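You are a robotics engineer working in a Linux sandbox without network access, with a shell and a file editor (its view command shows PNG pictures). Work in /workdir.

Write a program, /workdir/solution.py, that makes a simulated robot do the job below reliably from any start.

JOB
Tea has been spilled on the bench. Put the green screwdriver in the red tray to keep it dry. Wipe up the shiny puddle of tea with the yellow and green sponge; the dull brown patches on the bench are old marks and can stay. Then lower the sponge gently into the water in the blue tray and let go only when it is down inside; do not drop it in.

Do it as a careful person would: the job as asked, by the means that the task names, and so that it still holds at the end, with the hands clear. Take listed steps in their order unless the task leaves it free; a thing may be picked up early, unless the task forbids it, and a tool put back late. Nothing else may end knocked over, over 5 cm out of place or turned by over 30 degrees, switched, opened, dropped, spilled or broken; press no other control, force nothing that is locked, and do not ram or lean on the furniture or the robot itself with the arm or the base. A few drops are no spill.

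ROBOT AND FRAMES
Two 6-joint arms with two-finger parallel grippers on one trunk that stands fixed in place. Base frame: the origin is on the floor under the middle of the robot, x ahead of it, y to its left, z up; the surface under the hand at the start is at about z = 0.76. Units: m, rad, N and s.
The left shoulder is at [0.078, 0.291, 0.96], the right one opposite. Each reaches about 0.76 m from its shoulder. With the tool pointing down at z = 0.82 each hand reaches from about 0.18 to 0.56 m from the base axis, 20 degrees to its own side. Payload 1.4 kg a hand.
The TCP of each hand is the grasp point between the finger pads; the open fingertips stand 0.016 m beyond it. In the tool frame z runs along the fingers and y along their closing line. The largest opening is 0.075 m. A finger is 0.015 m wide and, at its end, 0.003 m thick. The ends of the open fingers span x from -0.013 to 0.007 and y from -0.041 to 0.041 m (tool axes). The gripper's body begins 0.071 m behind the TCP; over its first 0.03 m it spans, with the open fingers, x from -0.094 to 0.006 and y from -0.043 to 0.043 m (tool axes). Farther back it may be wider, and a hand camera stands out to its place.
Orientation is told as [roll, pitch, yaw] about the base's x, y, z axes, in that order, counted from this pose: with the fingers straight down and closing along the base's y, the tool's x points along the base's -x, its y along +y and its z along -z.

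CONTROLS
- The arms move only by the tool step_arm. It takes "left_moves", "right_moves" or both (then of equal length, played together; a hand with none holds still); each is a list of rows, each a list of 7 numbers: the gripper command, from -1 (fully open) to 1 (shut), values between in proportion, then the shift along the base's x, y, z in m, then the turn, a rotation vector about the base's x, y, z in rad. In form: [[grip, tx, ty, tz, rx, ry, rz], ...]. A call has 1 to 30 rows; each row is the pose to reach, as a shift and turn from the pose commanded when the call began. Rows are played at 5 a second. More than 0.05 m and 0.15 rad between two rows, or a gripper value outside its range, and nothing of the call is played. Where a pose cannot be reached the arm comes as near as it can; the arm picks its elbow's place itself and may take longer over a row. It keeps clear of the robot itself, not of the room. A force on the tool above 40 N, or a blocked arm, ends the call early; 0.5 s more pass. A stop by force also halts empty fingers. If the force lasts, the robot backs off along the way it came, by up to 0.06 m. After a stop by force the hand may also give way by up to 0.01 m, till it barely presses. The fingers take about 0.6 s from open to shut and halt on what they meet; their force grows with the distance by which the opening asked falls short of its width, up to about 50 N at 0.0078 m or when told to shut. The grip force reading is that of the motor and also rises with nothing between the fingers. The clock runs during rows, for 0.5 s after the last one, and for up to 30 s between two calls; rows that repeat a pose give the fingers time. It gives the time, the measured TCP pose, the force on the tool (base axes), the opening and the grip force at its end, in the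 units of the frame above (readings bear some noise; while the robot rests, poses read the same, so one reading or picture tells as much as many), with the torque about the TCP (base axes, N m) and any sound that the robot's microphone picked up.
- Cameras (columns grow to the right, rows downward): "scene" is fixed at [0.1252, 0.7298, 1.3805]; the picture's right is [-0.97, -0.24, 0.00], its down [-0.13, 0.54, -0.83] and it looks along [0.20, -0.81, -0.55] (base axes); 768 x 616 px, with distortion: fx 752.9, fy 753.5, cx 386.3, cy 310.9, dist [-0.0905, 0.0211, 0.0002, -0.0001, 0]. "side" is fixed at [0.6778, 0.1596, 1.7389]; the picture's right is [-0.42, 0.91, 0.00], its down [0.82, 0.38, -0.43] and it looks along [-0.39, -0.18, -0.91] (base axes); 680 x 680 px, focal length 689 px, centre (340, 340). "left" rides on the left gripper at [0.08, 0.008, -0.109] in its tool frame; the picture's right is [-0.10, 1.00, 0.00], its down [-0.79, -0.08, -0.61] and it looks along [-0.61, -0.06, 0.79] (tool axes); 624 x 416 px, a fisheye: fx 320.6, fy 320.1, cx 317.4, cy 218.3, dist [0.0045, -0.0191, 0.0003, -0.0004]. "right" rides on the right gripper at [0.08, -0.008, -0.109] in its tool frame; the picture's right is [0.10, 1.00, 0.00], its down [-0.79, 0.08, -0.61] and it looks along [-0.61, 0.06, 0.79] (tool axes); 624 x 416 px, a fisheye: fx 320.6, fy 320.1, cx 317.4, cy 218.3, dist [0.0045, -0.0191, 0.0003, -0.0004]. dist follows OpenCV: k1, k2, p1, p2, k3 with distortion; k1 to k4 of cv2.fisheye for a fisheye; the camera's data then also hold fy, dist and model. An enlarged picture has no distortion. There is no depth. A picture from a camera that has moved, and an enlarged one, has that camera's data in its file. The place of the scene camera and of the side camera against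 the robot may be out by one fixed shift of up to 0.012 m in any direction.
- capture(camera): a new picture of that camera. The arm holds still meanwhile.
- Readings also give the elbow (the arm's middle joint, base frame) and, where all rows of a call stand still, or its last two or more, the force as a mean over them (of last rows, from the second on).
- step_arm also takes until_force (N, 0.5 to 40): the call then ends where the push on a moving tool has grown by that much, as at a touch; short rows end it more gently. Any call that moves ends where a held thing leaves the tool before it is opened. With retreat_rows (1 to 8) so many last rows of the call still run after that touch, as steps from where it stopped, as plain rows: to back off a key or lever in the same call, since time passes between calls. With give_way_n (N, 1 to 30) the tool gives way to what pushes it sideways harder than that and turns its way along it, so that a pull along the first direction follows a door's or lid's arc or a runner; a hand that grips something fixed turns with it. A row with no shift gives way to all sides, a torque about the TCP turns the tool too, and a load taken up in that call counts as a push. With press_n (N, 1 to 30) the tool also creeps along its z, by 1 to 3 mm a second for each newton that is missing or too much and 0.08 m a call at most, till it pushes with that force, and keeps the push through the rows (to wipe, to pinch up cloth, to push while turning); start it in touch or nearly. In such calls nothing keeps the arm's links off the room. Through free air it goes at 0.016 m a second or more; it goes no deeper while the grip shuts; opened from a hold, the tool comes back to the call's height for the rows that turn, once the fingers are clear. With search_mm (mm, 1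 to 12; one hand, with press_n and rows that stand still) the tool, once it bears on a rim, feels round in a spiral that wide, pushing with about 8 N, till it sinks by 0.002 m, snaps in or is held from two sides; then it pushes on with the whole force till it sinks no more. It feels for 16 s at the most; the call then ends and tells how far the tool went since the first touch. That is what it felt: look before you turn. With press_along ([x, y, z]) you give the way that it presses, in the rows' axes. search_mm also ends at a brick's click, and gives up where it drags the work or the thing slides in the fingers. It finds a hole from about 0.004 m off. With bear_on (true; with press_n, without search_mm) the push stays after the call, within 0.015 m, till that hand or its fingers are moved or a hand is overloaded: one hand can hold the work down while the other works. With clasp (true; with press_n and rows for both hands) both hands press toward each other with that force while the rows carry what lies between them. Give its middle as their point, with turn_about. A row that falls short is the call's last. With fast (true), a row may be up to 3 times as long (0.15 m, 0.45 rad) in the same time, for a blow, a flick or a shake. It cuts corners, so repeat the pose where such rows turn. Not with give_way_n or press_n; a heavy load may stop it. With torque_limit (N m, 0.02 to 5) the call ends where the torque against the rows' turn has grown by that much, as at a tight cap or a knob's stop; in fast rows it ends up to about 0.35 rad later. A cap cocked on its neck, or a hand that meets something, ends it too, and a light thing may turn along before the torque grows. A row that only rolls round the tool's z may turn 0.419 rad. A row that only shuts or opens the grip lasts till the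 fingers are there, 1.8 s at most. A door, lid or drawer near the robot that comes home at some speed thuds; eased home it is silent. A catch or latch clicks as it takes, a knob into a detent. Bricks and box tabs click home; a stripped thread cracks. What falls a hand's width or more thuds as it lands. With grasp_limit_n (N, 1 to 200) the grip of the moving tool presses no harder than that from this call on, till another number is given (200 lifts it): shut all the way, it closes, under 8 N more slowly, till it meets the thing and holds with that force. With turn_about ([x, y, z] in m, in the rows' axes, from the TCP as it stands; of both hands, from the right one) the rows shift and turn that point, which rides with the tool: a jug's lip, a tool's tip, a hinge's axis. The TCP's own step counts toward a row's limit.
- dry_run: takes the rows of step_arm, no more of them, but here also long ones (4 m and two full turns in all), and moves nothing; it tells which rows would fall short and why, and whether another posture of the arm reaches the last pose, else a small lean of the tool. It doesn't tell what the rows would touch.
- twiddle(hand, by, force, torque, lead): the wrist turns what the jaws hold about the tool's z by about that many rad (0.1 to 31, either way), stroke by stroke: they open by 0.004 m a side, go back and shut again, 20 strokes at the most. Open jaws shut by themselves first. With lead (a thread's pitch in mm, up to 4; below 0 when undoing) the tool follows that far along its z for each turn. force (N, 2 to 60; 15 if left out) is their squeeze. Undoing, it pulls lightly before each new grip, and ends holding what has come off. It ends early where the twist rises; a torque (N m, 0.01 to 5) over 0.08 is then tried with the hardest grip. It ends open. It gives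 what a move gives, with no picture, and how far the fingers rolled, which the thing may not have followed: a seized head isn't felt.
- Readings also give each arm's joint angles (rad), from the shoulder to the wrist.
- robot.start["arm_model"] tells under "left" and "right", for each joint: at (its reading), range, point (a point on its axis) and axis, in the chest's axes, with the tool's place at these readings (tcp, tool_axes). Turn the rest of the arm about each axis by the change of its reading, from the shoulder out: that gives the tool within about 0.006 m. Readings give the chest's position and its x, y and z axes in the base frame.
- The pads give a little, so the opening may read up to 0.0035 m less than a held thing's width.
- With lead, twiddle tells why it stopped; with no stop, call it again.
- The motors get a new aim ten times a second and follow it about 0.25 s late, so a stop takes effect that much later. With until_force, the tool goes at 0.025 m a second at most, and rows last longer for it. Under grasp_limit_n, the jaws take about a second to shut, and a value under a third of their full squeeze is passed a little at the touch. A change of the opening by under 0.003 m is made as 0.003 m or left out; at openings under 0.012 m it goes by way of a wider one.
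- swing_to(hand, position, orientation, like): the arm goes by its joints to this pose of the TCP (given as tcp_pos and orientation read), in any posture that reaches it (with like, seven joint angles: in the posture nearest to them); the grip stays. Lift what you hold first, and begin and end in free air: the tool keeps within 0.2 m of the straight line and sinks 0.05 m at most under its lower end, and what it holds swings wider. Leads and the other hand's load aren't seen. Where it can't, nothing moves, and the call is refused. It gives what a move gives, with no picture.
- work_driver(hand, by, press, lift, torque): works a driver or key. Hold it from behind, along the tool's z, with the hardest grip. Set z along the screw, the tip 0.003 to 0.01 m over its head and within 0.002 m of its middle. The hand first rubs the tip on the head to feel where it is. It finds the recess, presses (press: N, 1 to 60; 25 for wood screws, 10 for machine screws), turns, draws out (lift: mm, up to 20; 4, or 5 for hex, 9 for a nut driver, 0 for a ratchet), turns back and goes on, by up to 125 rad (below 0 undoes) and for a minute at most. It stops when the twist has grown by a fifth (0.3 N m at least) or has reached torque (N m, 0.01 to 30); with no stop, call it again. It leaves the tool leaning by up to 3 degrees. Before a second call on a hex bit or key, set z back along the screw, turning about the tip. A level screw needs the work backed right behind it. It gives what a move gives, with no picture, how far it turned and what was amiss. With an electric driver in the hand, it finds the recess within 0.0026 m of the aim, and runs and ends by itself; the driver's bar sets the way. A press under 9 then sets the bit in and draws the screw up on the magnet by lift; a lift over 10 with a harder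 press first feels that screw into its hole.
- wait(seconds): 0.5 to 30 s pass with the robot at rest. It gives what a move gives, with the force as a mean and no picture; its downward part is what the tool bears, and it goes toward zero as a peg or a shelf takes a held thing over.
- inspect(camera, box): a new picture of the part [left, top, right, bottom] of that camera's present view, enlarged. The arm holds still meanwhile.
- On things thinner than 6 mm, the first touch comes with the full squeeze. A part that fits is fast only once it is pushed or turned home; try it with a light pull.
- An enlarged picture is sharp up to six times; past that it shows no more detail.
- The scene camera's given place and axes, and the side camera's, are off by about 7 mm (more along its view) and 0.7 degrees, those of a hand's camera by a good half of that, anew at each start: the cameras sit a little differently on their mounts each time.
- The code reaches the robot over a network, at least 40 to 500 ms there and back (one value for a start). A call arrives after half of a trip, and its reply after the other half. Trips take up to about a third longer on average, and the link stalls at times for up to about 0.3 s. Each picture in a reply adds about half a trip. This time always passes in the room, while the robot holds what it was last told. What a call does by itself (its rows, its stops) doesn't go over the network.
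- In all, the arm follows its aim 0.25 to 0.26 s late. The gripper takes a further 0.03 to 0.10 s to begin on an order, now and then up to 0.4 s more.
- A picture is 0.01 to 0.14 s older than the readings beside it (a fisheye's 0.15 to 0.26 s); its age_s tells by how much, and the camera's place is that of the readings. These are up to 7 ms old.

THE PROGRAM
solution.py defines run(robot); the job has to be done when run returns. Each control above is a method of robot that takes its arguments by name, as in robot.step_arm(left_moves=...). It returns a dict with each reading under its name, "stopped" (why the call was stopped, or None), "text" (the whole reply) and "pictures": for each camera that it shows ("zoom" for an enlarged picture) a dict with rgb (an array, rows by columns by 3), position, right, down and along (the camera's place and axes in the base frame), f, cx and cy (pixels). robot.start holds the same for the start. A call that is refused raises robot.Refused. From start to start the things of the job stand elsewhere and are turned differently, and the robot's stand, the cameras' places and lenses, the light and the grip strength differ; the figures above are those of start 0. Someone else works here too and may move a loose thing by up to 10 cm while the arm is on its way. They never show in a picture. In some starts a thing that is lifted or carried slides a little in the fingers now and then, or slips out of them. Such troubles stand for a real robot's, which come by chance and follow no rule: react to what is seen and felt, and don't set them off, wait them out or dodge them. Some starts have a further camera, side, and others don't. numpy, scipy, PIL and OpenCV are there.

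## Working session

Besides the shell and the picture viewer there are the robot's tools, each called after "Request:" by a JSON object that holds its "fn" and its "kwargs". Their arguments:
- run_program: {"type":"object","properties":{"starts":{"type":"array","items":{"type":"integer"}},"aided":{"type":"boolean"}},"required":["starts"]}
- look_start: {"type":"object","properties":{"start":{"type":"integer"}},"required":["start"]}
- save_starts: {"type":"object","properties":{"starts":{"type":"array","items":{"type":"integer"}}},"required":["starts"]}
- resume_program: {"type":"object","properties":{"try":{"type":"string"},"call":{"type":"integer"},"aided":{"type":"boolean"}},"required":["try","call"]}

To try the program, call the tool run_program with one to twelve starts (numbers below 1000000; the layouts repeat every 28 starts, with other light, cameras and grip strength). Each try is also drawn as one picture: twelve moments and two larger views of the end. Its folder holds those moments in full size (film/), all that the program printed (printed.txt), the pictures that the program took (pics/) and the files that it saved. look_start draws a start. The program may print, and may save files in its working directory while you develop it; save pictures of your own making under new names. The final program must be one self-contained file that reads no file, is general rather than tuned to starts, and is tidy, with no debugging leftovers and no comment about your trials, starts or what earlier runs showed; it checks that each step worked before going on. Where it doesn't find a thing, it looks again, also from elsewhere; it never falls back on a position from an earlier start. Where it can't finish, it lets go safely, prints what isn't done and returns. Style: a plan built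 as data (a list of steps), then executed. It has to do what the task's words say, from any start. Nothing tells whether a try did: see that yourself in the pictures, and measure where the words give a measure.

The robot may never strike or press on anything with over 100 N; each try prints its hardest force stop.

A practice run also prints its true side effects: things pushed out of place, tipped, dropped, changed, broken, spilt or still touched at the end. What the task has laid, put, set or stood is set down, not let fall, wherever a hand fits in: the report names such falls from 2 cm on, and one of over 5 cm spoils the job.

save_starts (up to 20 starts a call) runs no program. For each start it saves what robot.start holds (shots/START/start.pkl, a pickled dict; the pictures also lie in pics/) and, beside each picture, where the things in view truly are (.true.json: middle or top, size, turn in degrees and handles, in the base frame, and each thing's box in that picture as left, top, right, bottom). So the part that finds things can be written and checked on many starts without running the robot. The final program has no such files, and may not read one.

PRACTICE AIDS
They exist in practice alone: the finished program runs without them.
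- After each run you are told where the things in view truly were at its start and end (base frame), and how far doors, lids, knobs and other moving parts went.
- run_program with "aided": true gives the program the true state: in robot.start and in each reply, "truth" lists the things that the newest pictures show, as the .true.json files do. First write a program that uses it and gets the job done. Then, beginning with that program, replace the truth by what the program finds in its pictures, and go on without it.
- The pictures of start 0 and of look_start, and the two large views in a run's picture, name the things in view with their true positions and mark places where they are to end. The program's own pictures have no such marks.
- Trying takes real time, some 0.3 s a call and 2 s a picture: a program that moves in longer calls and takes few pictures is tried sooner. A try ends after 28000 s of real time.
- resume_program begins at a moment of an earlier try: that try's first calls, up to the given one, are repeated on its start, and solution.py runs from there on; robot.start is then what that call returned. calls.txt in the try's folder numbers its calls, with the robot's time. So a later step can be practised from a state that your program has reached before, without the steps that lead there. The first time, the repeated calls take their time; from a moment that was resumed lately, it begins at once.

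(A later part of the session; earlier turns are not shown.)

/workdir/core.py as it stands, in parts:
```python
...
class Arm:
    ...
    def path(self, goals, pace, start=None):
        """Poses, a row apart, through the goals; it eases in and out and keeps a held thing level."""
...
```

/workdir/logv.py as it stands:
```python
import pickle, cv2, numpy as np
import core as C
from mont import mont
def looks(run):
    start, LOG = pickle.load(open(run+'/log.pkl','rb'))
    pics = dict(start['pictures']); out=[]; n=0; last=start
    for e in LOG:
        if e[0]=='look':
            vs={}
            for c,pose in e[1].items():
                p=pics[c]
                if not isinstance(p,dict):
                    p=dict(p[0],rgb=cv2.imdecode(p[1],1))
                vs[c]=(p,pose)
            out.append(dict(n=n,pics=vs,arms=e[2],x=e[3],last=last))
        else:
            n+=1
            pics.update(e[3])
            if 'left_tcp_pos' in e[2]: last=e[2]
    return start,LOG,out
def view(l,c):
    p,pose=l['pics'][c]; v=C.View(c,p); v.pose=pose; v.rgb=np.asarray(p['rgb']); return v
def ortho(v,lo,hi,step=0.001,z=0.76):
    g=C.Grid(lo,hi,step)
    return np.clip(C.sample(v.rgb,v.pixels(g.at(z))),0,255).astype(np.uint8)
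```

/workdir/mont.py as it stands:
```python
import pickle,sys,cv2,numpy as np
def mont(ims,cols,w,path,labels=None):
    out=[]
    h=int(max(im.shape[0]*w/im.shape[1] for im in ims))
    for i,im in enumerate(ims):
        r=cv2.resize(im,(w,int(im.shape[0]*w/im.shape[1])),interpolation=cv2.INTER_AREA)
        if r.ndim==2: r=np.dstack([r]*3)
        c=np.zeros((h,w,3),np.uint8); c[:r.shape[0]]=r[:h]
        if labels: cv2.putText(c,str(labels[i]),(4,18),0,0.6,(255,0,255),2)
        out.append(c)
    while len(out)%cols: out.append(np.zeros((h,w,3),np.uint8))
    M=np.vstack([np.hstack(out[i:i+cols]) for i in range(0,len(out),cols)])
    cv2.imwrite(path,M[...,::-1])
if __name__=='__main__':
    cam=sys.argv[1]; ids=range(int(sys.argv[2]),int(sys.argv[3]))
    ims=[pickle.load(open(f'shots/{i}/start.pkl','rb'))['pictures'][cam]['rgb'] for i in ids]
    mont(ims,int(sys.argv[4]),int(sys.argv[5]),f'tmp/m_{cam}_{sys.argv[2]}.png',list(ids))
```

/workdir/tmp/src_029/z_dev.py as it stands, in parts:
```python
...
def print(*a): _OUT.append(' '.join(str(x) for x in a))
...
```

View /workdir/tmp/m1.png

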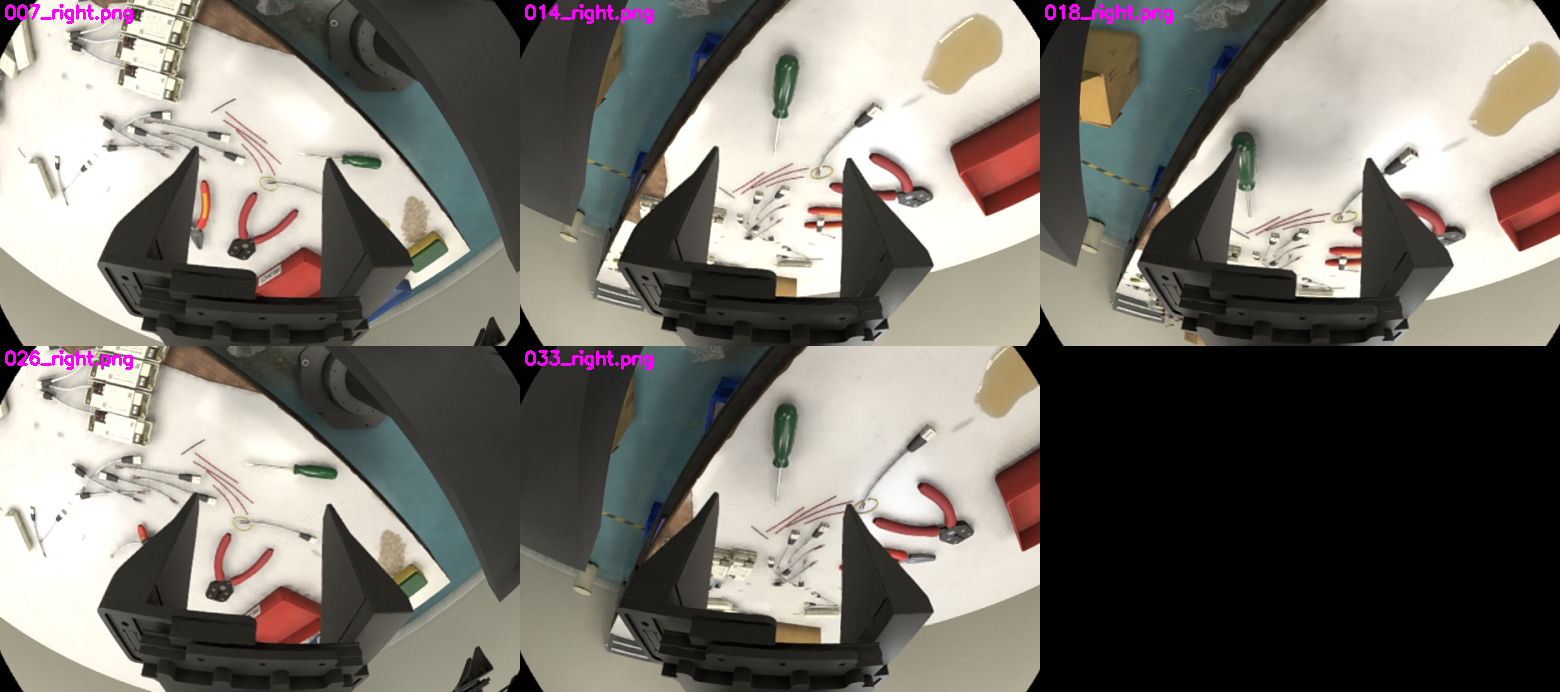

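Request:
{"fn": "run_program", "kwargs": {"starts": [168,169,170,171,172,173,174,175,176]}}

```text
start 168: the program ran to its end; ended at 185 s after 135 calls; force stops 0; side effects: none; picture: runs/030_start168/film.png
truly, at the start (base frame, m): terminal screwdriver middle [0.257, -0.161, 0.768], turned 83.0 degrees; tray reject top [0.637, -0.02, 0.763], turned -5.0 degrees; sponge middle [0.304, 0.175, 0.776]; TO TEST tray middle [0.488, 0.185, 0.78], turned 179.0 degrees; lead plug middle [0.328, -0.131, 0.764], turned to 0.0 degrees (shut 0.0, open 75.0); lead cable middle [0.341, -0.182, 0.763], turned to -0.0 degrees (shut 0.0, open 75.0); output lead middle [0.358, -0.217, 0.763], turned -141.0 degrees; rubber band middle [0.371, -0.229, 0.761], turned -90.0 degrees; crimping pliers middle [0.467, -0.17, 0.766], turned 12.0 degrees; wire offcut middle [0.34, -0.277, 0.761], turned -90.0 degrees; wire offcut middle [0.352, -0.276, 0.761], turned -90.0 degrees; wire offcut middle [0.329, -0.291, 0.761], turned -90.0 degrees; crimping pliers handle middle [0.471, -0.198, 0.766], turned to 0.0 degrees (shut 0.0, open 32.0); wire offcut middle [0.317, -0.312, 0.761], turned -90.0 degrees; lead plug middle [0.365, -0.301, 0.764], turned to -0.1 degrees (shut 0.0, open 75.0); lead plug middle [0.351, -0.337, 0.764], turned to -0.1 degrees (shut 0.0, open 75.0)
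truly, at the end (base frame, m): terminal screwdriver middle [0.669, -0.015, 0.772], turned -6.0 degrees; tray reject top [0.638, -0.023, 0.763], turned -4.0 degrees; sponge middle [0.469, 0.184, 0.78]; TO TEST tray middle [0.488, 0.185, 0.78], turned 179.0 degrees; wire offcut middle [0.317, -0.312, 0.761], turned -90.0 degrees; wire offcut middle [0.31, -0.356, 0.761], turned -90.0 degrees; wire offcut middle [0.329, -0.291, 0.761], turned -90.0 degrees; lead plug middle [0.351, -0.337, 0.764], turned to -0.1 degrees (shut 0.0, open 75.0); wire offcut middle [0.34, -0.277, 0.761], turned -90.0 degrees; lead plug middle [0.365, -0.301, 0.764], turned to -0.1 degrees (shut 0.0, open 75.0); wire offcut middle [0.352, -0.276, 0.761], turned -90.0 degrees; lead cable middle [0.378, -0.352, 0.763], turned to -0.1 degrees (shut 0.0, open 75.0); lead cable middle [0.373, -0.385, 0.763], turned to -0.1 degrees (shut 0.0, open 75.0); output lead middle [0.399, -0.347, 0.762], turned -10.0 degrees; output lead middle [0.391, -0.389, 0.762], turned -153.0 degrees; rubber band middle [0.371, -0.229, 0.761], turned -90.0 degrees
truly, parts that move: lead plug turns from 0 (shut) to 75 (open) degrees: 0 at the start, 0 to 0 on the way, 0 at the end; lead cable turns from 0 (shut) to 75 (open) degrees: -0 at the start, -0 to -0 on the way, -0 at the end; crimping pliers handle turns from 0 (shut) to 32 (open) degrees: 0 at the start, 0 to 0 on the way, 0 at the end; lead plug turns from 0 (shut) to 75 (open) degrees: -0.1 at the start, -0.1 to -0.1 on the way, -0.1 at the end; lead plug turns from 0 (shut) to 75 (open) degrees: -0.1 at the start, -0.1 to -0.1 on the way, -0.1 at the end; lead cable turns from 0 (shut) to 75 (open) degrees: -0.1 at the start, -0.1 to -0.1 on the way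, -0.1 at the end; lead cable turns from 0 (shut) to 75 (open) degrees: -0.1 at the start, -0.1 to -0.1 on the way, -0.1 at the end; lead plug turns from 0 (shut) to 75 (open) degrees: -0 at the start, -0 to -0 on the way, -0 at the end
Done: find the things and the puddle
Done: put the screwdriver in the red tray
Done: look the bench over again
Done: wipe up the tea with the sponge
Done: lower the sponge into the water in the blue tray
Done: draw the hands clear and check the trays

start 169: the program ran to its end; ended at 212 s after 127 calls; force stops 0; side effects: none; picture: runs/030_start169/film.png
truly, at the start (base frame, m): terminal screwdriver middle [0.311, -0.23, 0.768], turned 78.0 degrees; tray reject top [0.617, -0.061, 0.763], turned -177.0 degrees; sponge middle [0.432, 0.088, 0.776]; TO TEST tray middle [0.604, 0.133, 0.78], turned -14.0 degrees; lead plug middle [0.378, -0.181, 0.764], turned to 0.0 degrees (shut 0.0, open 75.0); lead cable middle [0.391, -0.232, 0.763], turned to -0.0 degrees (shut 0.0, open 75.0); output lead middle [0.408, -0.267, 0.763], turned -141.0 degrees; rubber band middle [0.421, -0.279, 0.761], turned -90.0 degrees; crimping pliers middle [0.517, -0.22, 0.766], turned 12.0 degrees; wire offcut middle [0.39, -0.327, 0.761], turned -90.0 degrees; wire offcut middle [0.402, -0.326, 0.761], turned -90.0 degrees; wire offcut middle [0.379, -0.341, 0.761], turned -90.0 degrees; crimping pliers handle middle [0.521, -0.248, 0.766], turned to 0.0 degrees (shut 0.0, open 32.0); wire offcut middle [0.367, -0.362, 0.761], turned -90.0 degrees; lead plug middle [0.415, -0.351, 0.764], turned to -0.1 degrees (shut 0.0, open 75.0); lead plug middle [0.401, -0.387, 0.764], turned to -0.1 degrees (shut 0.0, open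 75.0)
truly, at the end (base frame, m): terminal screwdriver middle [0.645, -0.039, 0.772], turned 7.0 degrees; tray reject top [0.624, -0.063, 0.763], turned -177.0 degrees; sponge middle [0.594, 0.139, 0.78]; TO TEST tray middle [0.604, 0.133, 0.78], turned -14.0 degrees; wire offcut middle [0.367, -0.362, 0.761], turned -90.0 degrees; wire offcut middle [0.379, -0.341, 0.761], turned -90.0 degrees; wire offcut middle [0.39, -0.327, 0.761], turned -90.0 degrees; wire offcut middle [0.36, -0.406, 0.761], turned -90.0 degrees; wire offcut middle [0.402, -0.326, 0.761], turned -90.0 degrees; lead plug middle [0.401, -0.387, 0.764], turned to -0.1 degrees (shut 0.0, open 75.0); lead plug middle [0.415, -0.351, 0.764], turned to -0.1 degrees (shut 0.0, open 75.0); output lead middle [0.408, -0.267, 0.763], turned -141.0 degrees; lead cable middle [0.391, -0.232, 0.763], turned to -0.0 degrees (shut 0.0, open 75.0); rubber band middle [0.421, -0.279, 0.761], turned -90.0 degrees; lead cable middle [0.428, -0.402, 0.763], turned to -0.1 degrees (shut 0.0, open 75.0); lead cable middle [0.423, -0.435, 0.763], turned to -0.1 degrees (shut 0.0, open 75.0)
truly, parts that move: lead plug turns from 0 (shut) to 75 (open) degrees: 0 at the start, 0 to 0 on the way, 0 at the end; lead cable turns from 0 (shut) to 75 (open) degrees: -0 at the start, -0 to -0 on the way, -0 at the end; crimping pliers handle turns from 0 (shut) to 32 (open) degrees: 0 at the start, 0 to 0 on the way, 0 at the end; lead plug turns from 0 (shut) to 75 (open) degrees: -0.1 at the start, -0.1 to -0.1 on the way, -0.1 at the end; lead plug turns from 0 (shut) to 75 (open) degrees: -0.1 at the start, -0.1 to -0.1 on the way, -0.1 at the end; lead cable turns from 0 (shut) to 75 (open) degrees: -0 at the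 start, -0 to -0 on the way, -0 at the end; lead cable turns from 0 (shut) to 75 (open) degrees: -0.1 at the start, -0.1 to -0.1 on the way, -0.1 at the end; lead cable turns from 0 (shut) to 75 (open) degrees: -0.1 at the start, -0.1 to -0.1 on the way, -0.1 at the end
Done: find the things and the puddle
Done: put the screwdriver in the red tray
Done: look the bench over again
Done: wipe up the tea with the sponge
Done: lower the sponge into the water in the blue tray
Done: draw the hands clear and check the trays

start 170: the program ran to its end; ended at 187 s after 147 calls; force stops 0; side effects: none; picture: runs/030_start170/film.png
truly, at the start (base frame, m): terminal screwdriver middle [0.384, -0.101, 0.768], turned 4.0 degrees; tray reject top [0.581, 0.012, 0.763], turned -96.0 degrees; sponge middle [0.519, 0.213, 0.776]; TO TEST tray middle [0.738, 0.229, 0.78], turned 3.0 degrees; wired led driver middle [0.334, -0.499, 0.77], turned 15.0 degrees; wired led driver middle [0.369, -0.488, 0.77], turned 16.0 degrees; output lead middle [0.343, -0.54, 0.774], turned 15.0 degrees; wired led driver middle [0.405, -0.477, 0.77], turned 16.0 degrees; output lead middle [0.379, -0.528, 0.774], turned 16.0 degrees; wired led driver middle [0.436, -0.456, 0.77], turned 16.0 degrees; output lead middle [0.412, -0.52, 0.773], turned 16.0 degrees; lead cable middle [0.365, -0.571, 0.773], turned to 1.1 degrees (shut 0.0, open 75.0); lead cable middle [0.405, -0.556, 0.775], turned to 1.8 degrees (shut 0.0, open 75.0); output lead middle [0.441, -0.5, 0.774], turned 16.0 degrees; wire offcut middle [0.417, -0.312, 0.761], turned -90.0 degrees; lead cable middle [0.43, -0.555, 0.771], turned to 1.1 degrees (shut 0.0, open 75.0)
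truly, at the end (base frame, m): terminal screwdriver middle [0.617, 0.031, 0.772], turned 85.0 degrees; tray reject top [0.587, 0.016, 0.763], turned -95.0 degrees; sponge middle [0.717, 0.226, 0.78]; TO TEST tray middle [0.738, 0.229, 0.78], turned 3.0 degrees; wire offcut middle [0.417, -0.312, 0.761], turned -90.0 degrees; wire offcut middle [0.429, -0.291, 0.761], turned -90.0 degrees; wire offcut middle [0.441, -0.276, 0.761], turned -90.0 degrees; lead plug middle [0.451, -0.337, 0.764], turned to -0.1 degrees (shut 0.0, open 75.0); wire offcut middle [0.452, -0.276, 0.761], turned -90.0 degrees; wired led driver middle [0.334, -0.499, 0.77], turned 15.0 degrees; wired led driver middle [0.369, -0.488, 0.77], turned 16.0 degrees; lead plug middle [0.465, -0.3, 0.764], turned to -0.1 degrees (shut 0.0, open 75.0); wired led driver middle [0.405, -0.477, 0.77], turned 16.0 degrees; terminal release button middle [0.333, -0.523, 0.779], slid to -0.0 (shut 0.0, open 0.002); terminal release button middle [0.368, -0.513, 0.779], slid to -0.0 (shut 0.0, open 0.002); wired led driver middle [0.436, -0.456, 0.77], turned 16.0 degrees
truly, parts that move: lead cable turns from 0 (shut) to 75 (open) degrees: 1.1 at the start, 1.1 to 1.1 on the way, 1.1 at the end; lead cable turns from 0 (shut) to 75 (open) degrees: 1.8 at the start, 1.8 to 1.8 on the way, 1.8 at the end; lead cable turns from 0 (shut) to 75 (open) degrees: 1.1 at the start, 1.1 to 1.1 on the way, 1.1 at the end; lead plug turns from 0 (shut) to 75 (open) degrees: -0.1 at the start, -0.1 to -0.1 on the way, -0.1 at the end; lead plug turns from 0 (shut) to 75 (open) degrees: -0.1 at the start, -0.1 to -0.1 on the way, -0.1 at the end; lead cable turns from 0 (shut) to 75 (open) degrees: -0.1 at the start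, -0.1 to -0.1 on the way, -0.1 at the end; lead cable turns from 0 (shut) to 75 (open) degrees: -0.1 at the start, -0.1 to -0.1 on the way, -0.1 at the end; terminal release button slides from 0 (shut) to 2 (open) mm: -0 at the start, -0 to -0 on the way, -0 at the end
Done: find the things and the puddle
Setback: the screwdriver has moved
Done: put the screwdriver in the red tray
Done: look the bench over again
Done: wipe up the tea with the sponge
Done: lower the sponge into the water in the blue tray
Done: draw the hands clear and check the trays

start 171: the program ran to its end; ended at 182 s after 133 calls; force stops 0; side effects: none; picture: runs/030_start171/film.png
truly, at the start (base frame, m): terminal screwdriver middle [0.318, -0.197, 0.768], turned -116.0 degrees; tray reject top [0.59, -0.01, 0.763], turned 0.0 degrees; sponge middle [0.404, 0.222, 0.776]; TO TEST tray middle [0.622, 0.203, 0.78], turned 130.0 degrees; lead plug middle [0.378, -0.131, 0.764], turned to 0.0 degrees (shut 0.0, open 75.0); lead cable middle [0.391, -0.182, 0.763], turned to -0.0 degrees (shut 0.0, open 75.0); output lead middle [0.408, -0.217, 0.763], turned -141.0 degrees; rubber band middle [0.421, -0.229, 0.761], turned -90.0 degrees; wire offcut middle [0.39, -0.277, 0.761], turned -90.0 degrees; wire offcut middle [0.402, -0.276, 0.761], turned -90.0 degrees; wire offcut middle [0.379, -0.291, 0.761], turned -90.0 degrees; crimping pliers middle [0.517, -0.17, 0.766], turned 12.0 degrees; wire offcut middle [0.367, -0.312, 0.761], turned -90.0 degrees; lead plug middle [0.415, -0.301, 0.764], turned to -0.1 degrees (shut 0.0, open 75.0); crimping pliers handle middle [0.521, -0.198, 0.766], turned to 0.0 degrees (shut 0.0, open 32.0); lead plug middle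 [0.401, -0.337, 0.764], turned to -0.1 degrees (shut 0.0, open 75.0)
truly, at the end (base frame, m): terminal screwdriver middle [0.593, 0.013, 0.772], turned 149.0 degrees; tray reject top [0.596, -0.009, 0.763], turned 0.0 degrees; sponge middle [0.614, 0.217, 0.78]; TO TEST tray middle [0.622, 0.203, 0.78], turned 130.0 degrees; wire offcut middle [0.367, -0.312, 0.761], turned -90.0 degrees; wire offcut middle [0.36, -0.356, 0.761], turned -90.0 degrees; wire offcut middle [0.379, -0.291, 0.761], turned -90.0 degrees; wire offcut middle [0.39, -0.277, 0.761], turned -90.0 degrees; lead plug middle [0.401, -0.337, 0.764], turned to -0.1 degrees (shut 0.0, open 75.0); wire offcut middle [0.402, -0.276, 0.761], turned -90.0 degrees; lead plug middle [0.415, -0.301, 0.764], turned to -0.1 degrees (shut 0.0, open 75.0); lead cable middle [0.428, -0.352, 0.763], turned to -0.1 degrees (shut 0.0, open 75.0); lead cable middle [0.423, -0.385, 0.763], turned to -0.1 degrees (shut 0.0, open 75.0); output lead middle [0.408, -0.217, 0.763], turned -141.0 degrees; wired led driver middle [0.386, -0.456, 0.77], turned 16.0 degrees; wired led driver middle [0.355, -0.477, 0.77], turned 16.0 degrees
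truly, parts that move: lead plug turns from 0 (shut) to 75 (open) degrees: 0 at the start, 0 to 0 on the way, 0 at the end; lead cable turns from 0 (shut) to 75 (open) degrees: -0 at the start, -0 to -0 on the way, -0 at the end; lead plug turns from 0 (shut) to 75 (open) degrees: -0.1 at the start, -0.1 to -0.1 on the way, -0.1 at the end; crimping pliers handle turns from 0 (shut) to 32 (open) degrees: 0 at the start, 0 to 0 on the way, 0 at the end; lead plug turns from 0 (shut) to 75 (open) degrees: -0.1 at the start, -0.1 to -0.1 on the way, -0.1 at the end; lead cable turns from 0 (shut) to 75 (open) degrees: -0.1 at the start, -0.1 to -0.1 on the way, -0.1 at the end; lead cable turns from 0 (shut) to 75 (open) degrees: -0.1 at the start, -0.1 to -0.1 on the way, -0.1 at the end; lead cable turns from 0 (shut) to 75 (open) degrees: -0 at the start, -0 to -0 on the way, -0 at the end
Done: find the things and the puddle
Done: put the screwdriver in the red tray
Done: look the bench over again
Done: wipe up the tea with the sponge
Done: lower the sponge into the water in the blue tray
Done: draw the hands clear and check the trays

start 172: the program ran to its end; ended at 197 s after 129 calls; force stops 0; side effects: none; picture: runs/030_start172/film.png
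truly, at the start (base frame, m): terminal screwdriver middle [0.349, -0.191, 0.768], turned -31.0 degrees; tray reject top [0.64, -0.01, 0.763], turned 0.0 degrees; sponge middle [0.459, 0.18, 0.776]; TO TEST tray middle [0.649, 0.206, 0.78], turned 160.0 degrees; lead plug middle [0.428, -0.131, 0.764], turned to 0.0 degrees (shut 0.0, open 75.0); lead cable middle [0.441, -0.182, 0.763], turned to -0.0 degrees (shut 0.0, open 75.0); output lead middle [0.458, -0.217, 0.763], turned -141.0 degrees; rubber band middle [0.471, -0.229, 0.761], turned -90.0 degrees; wire offcut middle [0.441, -0.276, 0.761], turned -90.0 degrees; wire offcut middle [0.429, -0.291, 0.761], turned -90.0 degrees; wire offcut middle [0.452, -0.276, 0.761], turned -90.0 degrees; wire offcut middle [0.417, -0.312, 0.761], turned -90.0 degrees; lead plug middle [0.465, -0.3, 0.764], turned to -0.1 degrees (shut 0.0, open 75.0); crimping pliers middle [0.567, -0.17, 0.766], turned 12.0 degrees; wire offcut middle [0.41, -0.355, 0.761], turned -90.0 degrees; lead plug middle [0.451, -0.337, 0.764], turned to -0.1 degrees (shut 0.0, open 75.0)
truly, at the end (base frame, m): terminal screwdriver middle [0.658, 0.024, 0.772], turned -16.0 degrees; tray reject top [0.644, -0.009, 0.763], turned 0.0 degrees; sponge middle [0.638, 0.218, 0.78]; TO TEST tray middle [0.649, 0.206, 0.78], turned 160.0 degrees; wire offcut middle [0.41, -0.355, 0.761], turned -90.0 degrees; wire offcut middle [0.417, -0.312, 0.761], turned -90.0 degrees; wire offcut middle [0.429, -0.291, 0.761], turned -90.0 degrees; lead plug middle [0.451, -0.337, 0.764], turned to -0.1 degrees (shut 0.0, open 75.0); wire offcut middle [0.441, -0.276, 0.761], turned -90.0 degrees; wired led driver middle [0.334, -0.499, 0.77], turned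 15.0 degrees; wired led driver middle [0.369, -0.488, 0.77], turned 16.0 degrees; wire offcut middle [0.452, -0.276, 0.761], turned -90.0 degrees; wired led driver middle [0.405, -0.477, 0.77], turned 16.0 degrees; lead plug middle [0.465, -0.3, 0.764], turned to -0.1 degrees (shut 0.0, open 75.0); terminal release button middle [0.368, -0.513, 0.779], slid to -0.0 (shut 0.0, open 0.002); terminal release button middle [0.333, -0.523, 0.779], slid to -0.0 (shut 0.0, open 0.002)
truly, parts that move: lead plug turns from 0 (shut) to 75 (open) degrees: 0 at the start, 0 to 0 on the way, 0 at the end; lead cable turns from 0 (shut) to 75 (open) degrees: -0 at the start, -0 to -0 on the way, -0 at the end; lead plug turns from 0 (shut) to 75 (open) degrees: -0.1 at the start, -0.1 to -0.1 on the way, -0.1 at the end; lead plug turns from 0 (shut) to 75 (open) degrees: -0.1 at the start, -0.1 to -0.1 on the way, -0.1 at the end; terminal release button slides from 0 (shut) to 2 (open) mm: -0 at the start, -0 to -0 on the way, -0 at the end; lead cable turns from 0 (shut) to 75 (open) degrees: -0 at the start, -0 to -0 on the way, -0 at the end; lead cable turns from 0 (shut) to 75 (open) degrees: -0.1 at the start, -0.1 to -0.1 on the way, -0.1 at the end; crimping pliers handle turns from 0 (shut) to 32 (open) degrees: 0 at the start, 0 to 0 on the way, 0 at the end
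Done: find the things and the puddle
Done: put the screwdriver in the red tray
Done: look the bench over again
Done: wipe up the tea with the sponge
Done: lower the sponge into the water in the blue tray
Done: draw the hands clear and check the trays

start 173: the program ran to its end; ended at 174 s after 127 calls; force stops 0; side effects: none; picture: runs/030_start173/film.png
truly, at the start (base frame, m): terminal screwdriver middle [0.257, -0.089, 0.768], turned -122.0 degrees; tray reject top [0.54, 0.04, 0.763], turned 0.0 degrees; sponge middle [0.32, 0.165, 0.776]; TO TEST tray middle [0.549, 0.259, 0.78], turned 98.0 degrees; lead plug middle [0.328, -0.081, 0.764], turned to 0.0 degrees (shut 0.0, open 75.0); lead cable middle [0.341, -0.132, 0.763], turned to -0.0 degrees (shut 0.0, open 75.0); output lead middle [0.358, -0.167, 0.763], turned -141.0 degrees; rubber band middle [0.371, -0.179, 0.761], turned -90.0 degrees; crimping pliers middle [0.467, -0.12, 0.766], turned 12.0 degrees; wire offcut middle [0.34, -0.227, 0.761], turned -90.0 degrees; wire offcut middle [0.352, -0.226, 0.761], turned -90.0 degrees; wire offcut middle [0.329, -0.241, 0.761], turned -90.0 degrees; crimping pliers handle middle [0.471, -0.148, 0.766], turned to 0.0 degrees (shut 0.0, open 32.0); lead plug middle [0.365, -0.251, 0.764], turned to -0.1 degrees (shut 0.0, open 75.0); wire offcut middle [0.317, -0.262, 0.761], turned -90.0 degrees; REJECT tray middle [0.54, 0.04, 0.78], turned 0.0 degrees
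truly, at the end (base frame, m): terminal screwdriver middle [0.562, 0.04, 0.772], turned 0.0 degrees; tray reject top [0.541, 0.042, 0.763], turned 0.0 degrees; sponge middle [0.558, 0.261, 0.78]; TO TEST tray middle [0.549, 0.259, 0.78], turned 98.0 degrees; wire offcut middle [0.31, -0.306, 0.761], turned -90.0 degrees; wired led driver middle [0.336, -0.406, 0.77], turned 16.0 degrees; terminal release button middle [0.335, -0.431, 0.779], slid to -0.0 (shut 0.0, open 0.002); lead plug middle [0.351, -0.287, 0.764], turned to -0.1 degrees (shut 0.0, open 75.0); wired led driver middle [0.305, -0.427, 0.77], turned 16.0 degrees; wire offcut middle [0.317, -0.262, 0.761], turned -90.0 degrees; lead cable middle [0.373, -0.335, 0.763], turned to -0.1 degrees (shut 0.0, open 75.0); lead plug middle [0.375, -0.37, 0.764], turned to -0.0 degrees (shut 0.0, open 75.0); terminal release button middle [0.304, -0.452, 0.779], slid to -0.0 (shut 0.0, open 0.002); lead cable middle [0.378, -0.302, 0.763], turned to -0.1 degrees (shut 0.0, open 75.0); wired led driver middle [0.269, -0.438, 0.77], turned 16.0 degrees; output lead middle [0.391, -0.339, 0.762], turned -153.0 degrees
truly, parts that move: lead plug turns from 0 (shut) to 75 (open) degrees: 0 at the start, 0 to 0 on the way, 0 at the end; lead cable turns from 0 (shut) to 75 (open) degrees: -0 at the start, -0.1 to -0 on the way, -0 at the end; crimping pliers handle turns from 0 (shut) to 32 (open) degrees: 0 at the start, 0 to 0 on the way, 0 at the end; lead plug turns from 0 (shut) to 75 (open) degrees: -0.1 at the start, -0.1 to -0.1 on the way, -0.1 at the end; lead plug turns from 0 (shut) to 75 (open) degrees: -0.1 at the start, -0.1 to -0.1 on the way, -0.1 at the end; terminal release button slides from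 0 (shut) to 2 (open) mm: -0 at the start, -0 to -0 on the way, -0 at the end; lead cable turns from 0 (shut) to 75 (open) degrees: -0.1 at the start, -0.1 to -0.1 on the way, -0.1 at the end; lead plug turns from 0 (shut) to 75 (open) degrees: -0 at the start, -0 to -0 on the way, -0 at the end
Done: find the things and the puddle
Done: put the screwdriver in the red tray
Done: look the bench over again
Done: wipe up the tea with the sponge
Done: lower the sponge into the water in the blue tray
Done: draw the hands clear and check the trays

start 174: the program ran to its end; ended at 226 s after 140 calls; force stops 0; side effects: none; picture: runs/030_start174/film.png
truly, at the start (base frame, m): terminal screwdriver middle [0.321, -0.294, 0.768], turned -94.0 degrees; tray reject top [0.59, -0.01, 0.763], turned 0.0 degrees; sponge middle [0.355, 0.11, 0.776]; TO TEST tray middle [0.593, 0.171, 0.78], turned -2.0 degrees; lead plug middle [0.378, -0.131, 0.764], turned to 0.0 degrees (shut 0.0, open 75.0); lead cable middle [0.391, -0.182, 0.763], turned to -0.0 degrees (shut 0.0, open 75.0); output lead middle [0.408, -0.217, 0.763], turned -141.0 degrees; rubber band middle [0.421, -0.229, 0.761], turned -90.0 degrees; wire offcut middle [0.39, -0.277, 0.761], turned -90.0 degrees; wire offcut middle [0.379, -0.291, 0.761], turned -90.0 degrees; wire offcut middle [0.402, -0.276, 0.761], turned -90.0 degrees; wire offcut middle [0.367, -0.312, 0.761], turned -90.0 degrees; lead plug middle [0.415, -0.301, 0.764], turned to -0.1 degrees (shut 0.0, open 75.0); wire offcut middle [0.36, -0.356, 0.761], turned -90.0 degrees; lead plug middle [0.401, -0.337, 0.764], turned to -0.1 degrees (shut 0.0, open 75.0); crimping pliers middle [0.517, -0.17, 0.766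], turned 12.0 degrees
truly, at the end (base frame, m): terminal screwdriver middle [0.598, 0.005, 0.772], turned 149.0 degrees; tray reject top [0.594, -0.01, 0.763], turned 0.0 degrees; sponge middle [0.588, 0.171, 0.78]; TO TEST tray middle [0.593, 0.171, 0.78], turned -2.0 degrees; wire offcut middle [0.367, -0.312, 0.761], turned -90.0 degrees; wire offcut middle [0.36, -0.356, 0.761], turned -90.0 degrees; wire offcut middle [0.379, -0.291, 0.761], turned -90.0 degrees; wire offcut middle [0.39, -0.277, 0.761], turned -90.0 degrees; lead plug middle [0.401, -0.337, 0.764], turned to -0.1 degrees (shut 0.0, open 75.0); wire offcut middle [0.402, -0.276, 0.761], turned -90.0 degrees; lead plug middle [0.415, -0.301, 0.764], turned to -0.1 degrees (shut 0.0, open 75.0); lead cable middle [0.428, -0.352, 0.763], turned to -0.1 degrees (shut 0.0, open 75.0); lead cable middle [0.423, -0.385, 0.763], turned to -0.1 degrees (shut 0.0, open 75.0); output lead middle [0.408, -0.217, 0.763], turned -141.0 degrees; wired led driver middle [0.386, -0.456, 0.77], turned 16.0 degrees; wired led driver middle [0.355, -0.477, 0.77], turned 16.0 degrees
truly, parts that move: lead plug turns from 0 (shut) to 75 (open) degrees: 0 at the start, 0 to 0 on the way, 0 at the end; lead cable turns from 0 (shut) to 75 (open) degrees: -0 at the start, -0 to -0 on the way, -0 at the end; lead plug turns from 0 (shut) to 75 (open) degrees: -0.1 at the start, -0.1 to -0.1 on the way, -0.1 at the end; lead plug turns from 0 (shut) to 75 (open) degrees: -0.1 at the start, -0.1 to -0.1 on the way, -0.1 at the end; lead cable turns from 0 (shut) to 75 (open) degrees: -0.1 at the start, -0.1 to -0.1 on the way, -0.1 at the end; lead cable turns from 0 (shut) to 75 (open) degrees: -0.1 at the start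, -0.1 to -0.1 on the way, -0.1 at the end; lead cable turns from 0 (shut) to 75 (open) degrees: -0 at the start, -0 to -0 on the way, -0 at the end; crimping pliers handle turns from 0 (shut) to 32 (open) degrees: 0 at the start, 0 to 0 on the way, 0 at the end
Done: find the things and the puddle
Setback: the screwdriver has moved
Done: put the screwdriver in the red tray
Done: look the bench over again
Done: wipe up the tea with the sponge
Done: lower the sponge into the water in the blue tray
Done: draw the hands clear and check the trays

start 175: the program ran to its end; ended at 165 s after 129 calls; force stops 0; side effects: none; picture: runs/030_start175/film.png
truly, at the start (base frame, m): terminal screwdriver middle [0.226, -0.077, 0.768], turned -117.0 degrees; tray reject top [0.54, 0.04, 0.763], turned 0.0 degrees; sponge middle [0.276, 0.308, 0.776]; TO TEST tray middle [0.543, 0.258, 0.78], turned -53.0 degrees; lead plug middle [0.328, -0.081, 0.764], turned to 0.0 degrees (shut 0.0, open 75.0); lead cable middle [0.341, -0.132, 0.763], turned to -0.0 degrees (shut 0.0, open 75.0); output lead middle [0.358, -0.167, 0.763], turned -141.0 degrees; rubber band middle [0.371, -0.179, 0.761], turned -90.0 degrees; crimping pliers middle [0.467, -0.12, 0.766], turned 12.0 degrees; wire offcut middle [0.341, -0.226, 0.761], turned -90.0 degrees; wire offcut middle [0.352, -0.226, 0.761], turned -90.0 degrees; crimping pliers handle middle [0.471, -0.148, 0.766], turned to 0.0 degrees (shut 0.0, open 32.0); wire offcut middle [0.329, -0.241, 0.761], turned -90.0 degrees; lead plug middle [0.365, -0.25, 0.764], turned to -0.1 degrees (shut 0.0, open 75.0); wire offcut middle [0.317, -0.262, 0.761], turned -90.0 degrees; REJECT tray middle [0.54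, 0.04, 0.78], turned 0.0 degrees
truly, at the end (base frame, m): terminal screwdriver middle [0.558, 0.039, 0.772], turned 0.0 degrees; tray reject top [0.541, 0.043, 0.763], turned 0.0 degrees; sponge middle [0.535, 0.274, 0.78]; TO TEST tray middle [0.543, 0.258, 0.78], turned -53.0 degrees; wire offcut middle [0.31, -0.305, 0.761], turned -90.0 degrees; lead plug middle [0.351, -0.287, 0.764], turned to -0.1 degrees (shut 0.0, open 75.0); wire offcut middle [0.317, -0.262, 0.761], turned -90.0 degrees; wired led driver middle [0.336, -0.406, 0.77], turned 16.0 degrees; lead cable middle [0.373, -0.335, 0.763], turned to -0.1 degrees (shut 0.0, open 75.0); terminal release button middle [0.335, -0.431, 0.779], slid to -0.0 (shut 0.0, open 0.002); lead cable middle [0.378, -0.302, 0.763], turned to -0.1 degrees (shut 0.0, open 75.0); wired led driver middle [0.305, -0.427, 0.77], turned 16.0 degrees; lead plug middle [0.375, -0.37, 0.764], turned to -0.0 degrees (shut 0.0, open 75.0); wire offcut middle [0.329, -0.241, 0.761], turned -90.0 degrees; output lead middle [0.391, -0.339, 0.762], turned -153.0 degrees; lead plug middle [0.365, -0.25, 0.764], turned to -0.1 degrees (shut 0.0, open 75.0)
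truly, parts that move: lead plug turns from 0 (shut) to 75 (open) degrees: 0 at the start, 0 to 0 on the way, 0 at the end; lead cable turns from 0 (shut) to 75 (open) degrees: -0 at the start, -0 to -0 on the way, -0 at the end; crimping pliers handle turns from 0 (shut) to 32 (open) degrees: 0 at the start, 0 to 0 on the way, 0 at the end; lead plug turns from 0 (shut) to 75 (open) degrees: -0.1 at the start, -0.1 to -0.1 on the way, -0.1 at the end; lead plug turns from 0 (shut) to 75 (open) degrees: -0.1 at the start, -0.1 to -0.1 on the way, -0.1 at the end; lead cable turns from 0 (shut) to 75 (open) degrees: -0.1 at the start, -0.1 to -0.1 on the way, -0.1 at the end; terminal release button slides from 0 (shut) to 2 (open) mm: -0 at the start, -0 to -0 on the way, -0 at the end; lead cable turns from 0 (shut) to 75 (open) degrees: -0.1 at the start, -0.1 to -0.1 on the way, -0.1 at the end
Done: find the things and the puddle
Done: put the screwdriver in the red tray
Done: look the bench over again
Done: wipe up the tea with the sponge
Done: lower the sponge into the water in the blue tray
Done: draw the hands clear and check the trays

start 176: the program ran to its end; ended at 252 s after 191 calls; force stops 0; side effects: none; picture: runs/030_start176/film.png
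truly, at the start (base frame, m): terminal screwdriver middle [0.236, -0.152, 0.768], turned 81.0 degrees; tray reject top [0.54, -0.01, 0.763], turned 0.0 degrees; sponge middle [0.279, 0.245, 0.776]; TO TEST tray middle [0.471, 0.21, 0.78], turned -139.0 degrees; lead plug middle [0.328, -0.131, 0.764], turned to 0.0 degrees (shut 0.0, open 75.0); lead cable middle [0.341, -0.182, 0.763], turned to -0.0 degrees (shut 0.0, open 75.0); output lead middle [0.358, -0.217, 0.763], turned -141.0 degrees; rubber band middle [0.371, -0.229, 0.761], turned -90.0 degrees; wire offcut middle [0.341, -0.276, 0.761], turned -90.0 degrees; wire offcut middle [0.352, -0.276, 0.761], turned -90.0 degrees; crimping pliers middle [0.467, -0.17, 0.766], turned 12.0 degrees; wire offcut middle [0.329, -0.291, 0.761], turned -90.0 degrees; crimping pliers handle middle [0.471, -0.198, 0.766], turned to 0.0 degrees (shut 0.0, open 32.0); wire offcut middle [0.317, -0.312, 0.761], turned -90.0 degrees; lead plug middle [0.365, -0.3, 0.764], turned to -0.1 degrees (shut 0.0, open 75.0); lead plug middle [0.351, -0.337, 0.764], turned to -0.1 degrees (shut 0.0, open 75.0)
truly, at the end (base frame, m): terminal screwdriver middle [0.514, 0.001, 0.772], turned 135.0 degrees; tray reject top [0.541, -0.011, 0.763], turned 0.0 degrees; sponge middle [0.479, 0.21, 0.78]; TO TEST tray middle [0.471, 0.21, 0.78], turned -139.0 degrees; wire offcut middle [0.31, -0.355, 0.761], turned -90.0 degrees; wire offcut middle [0.317, -0.312, 0.761], turned -90.0 degrees; lead plug middle [0.351, -0.337, 0.764], turned to -0.1 degrees (shut 0.0, open 75.0); wire offcut middle [0.329, -0.291, 0.761], turned -90.0 degrees; wire offcut middle [0.341, -0.276, 0.761], turned -90.0 degrees; lead plug middle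 [0.365, -0.3, 0.764], turned to -0.1 degrees (shut 0.0, open 75.0); wire offcut middle [0.352, -0.276, 0.761], turned -90.0 degrees; lead cable middle [0.378, -0.352, 0.763], turned to -0.1 degrees (shut 0.0, open 75.0); lead cable middle [0.373, -0.385, 0.763], turned to -0.1 degrees (shut 0.0, open 75.0); output lead middle [0.399, -0.347, 0.762], turned -10.0 degrees; output lead middle [0.391, -0.389, 0.762], turned -153.0 degrees; wired led driver middle [0.336, -0.456, 0.77], turned 16.0 degrees
truly, parts that move: lead plug turns from 0 (shut) to 75 (open) degrees: 0 at the start, 0 to 0 on the way, 0 at the end; lead cable turns from 0 (shut) to 75 (open) degrees: -0 at the start, -0 to -0 on the way, -0 at the end; crimping pliers handle turns from 0 (shut) to 32 (open) degrees: 0 at the start, 0 to 0 on the way, 0 at the end; lead plug turns from 0 (shut) to 75 (open) degrees: -0.1 at the start, -0.1 to -0.1 on the way, -0.1 at the end; lead plug turns from 0 (shut) to 75 (open) degrees: -0.1 at the start, -0.1 to -0.1 on the way, -0.1 at the end; lead cable turns from 0 (shut) to 75 (open) degrees: -0.1 at the start, -0.1 to -0.1 on the way, -0.1 at the end; lead cable turns from 0 (shut) to 75 (open) degrees: -0.1 at the start, -0.1 to -0.1 on the way, -0.1 at the end; lead plug turns from 0 (shut) to 75 (open) degrees: -0 at the start, -0 to -0 on the way, -0 at the end
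Done: find the things and the puddle
Setback: the fingers do not line up with the screwdriver
Setback: the fingers do not line up with the screwdriver
Done: put the screwdriver in the red tray
Done: look the bench over again
Done: wipe up the tea with the sponge
Done: lower the sponge into the water in the blue tray
Done: draw the hands clear and check the trays
```

```bash
cd /workdir && python3 - <<'EOF'
import sys,glob; sys.path.insert(0,'/workdir')
from logv import *
ims=[];lab=[]
for run in ('030_start170','030_start174'):
    fs=sorted(glob.glob(f'runs/{run}/pics/*_right.png')+glob.glob(f'runs/{run}/pics/*_left.png'))
    print(run,[f.split('/')[-1][:5] for f in fs[:16]])
    solo=[f for i,f in enumerate(fs) if not any(abs(int(f.split('/')[-1][:3])-int(g.split('/')[-1][:3]))<=1 for g in fs if g!=f)][:4]
    for f in solo: ims.append(cv2.imread(f)[...,::-1]); lab.append(run[9:]+' '+f.split('/')[-1])
mont(ims,4,390,'tmp/m1.png',lab)
EOF
python3 - <<'EOF'
import sys,glob; sys.path.insert(0,'/workdir')
from logv import *
fs=sorted(glob.glob(f'/workdir/runs/030_start176/pics/*_right.png')+glob.glob(f'/workdir/runs/030_start176/pics/*_left.png'))
print([f.split('/')[-1][:5] for f in fs[:30]])
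solo=[f for i,f in enumerate(fs) if not any(abs(int(f.split('/')[-1][:3])-int(g.split('/')[-1][:3]))<=1 for g in fs if g!=f)][:16]
mont([cv2.imread(f)[60:330,130:510,::-1] for f in solo],6,260,'/workdir/tmp/m2.png',[f.split('/')[-1] for f in solo])
EOF
```

```text
030_start170 ['000_l', '000_r', '006_l', '007_r', '014_r', '018_r', '025_l', '026_r', '034_r', '038_r', '042_r', '052_r', '057_r', '061_r', '067_r', '073_r']
030_start174 ['000_l', '000_r', '006_l', '007_r', '014_r', '018_r', '025_l', '026_r', '033_r', '037_r', '047_r', '052_r', '056_r', '062_r', '068_r', '073_l']
['000_l', '000_r', '006_l', '007_r', '013_r', '017_r', '021_r', '025_r', '029_r', '033_r', '040_l', '041_r', '047_r', '051_r', '055_r', '059_r', '063_r', '067_r', '074_l', '075_r', '081_r', '085_r', '096_r', '101_r', '105_r', '111_r', '117_r', '121_l', '122_r', '125_l']
```

View /workdir/tmp/m1.png

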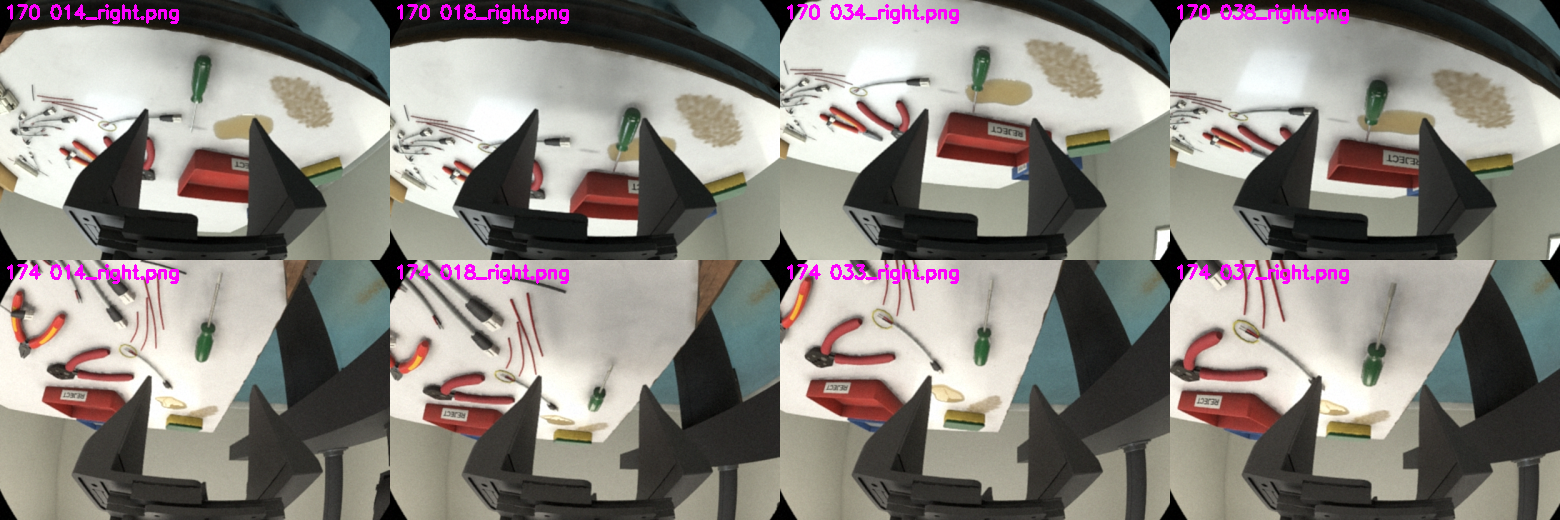

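View /workdir/tmp/m2.png

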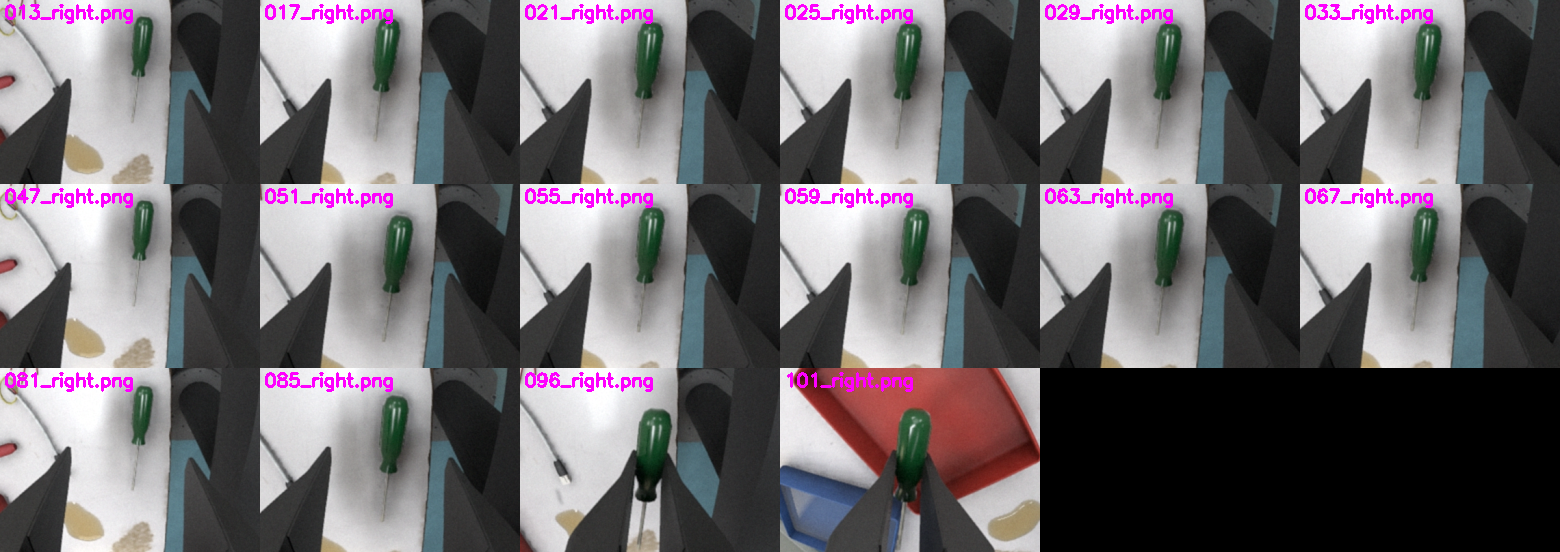

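Request:
{"fn": "save_starts", "kwargs": {"starts": [176]}}

```text
shots/176: start.pkl, pics/000_scene.true.json, pics/000_right.true.json, pics/000_left.true.json, pics/000_side.true.json
```

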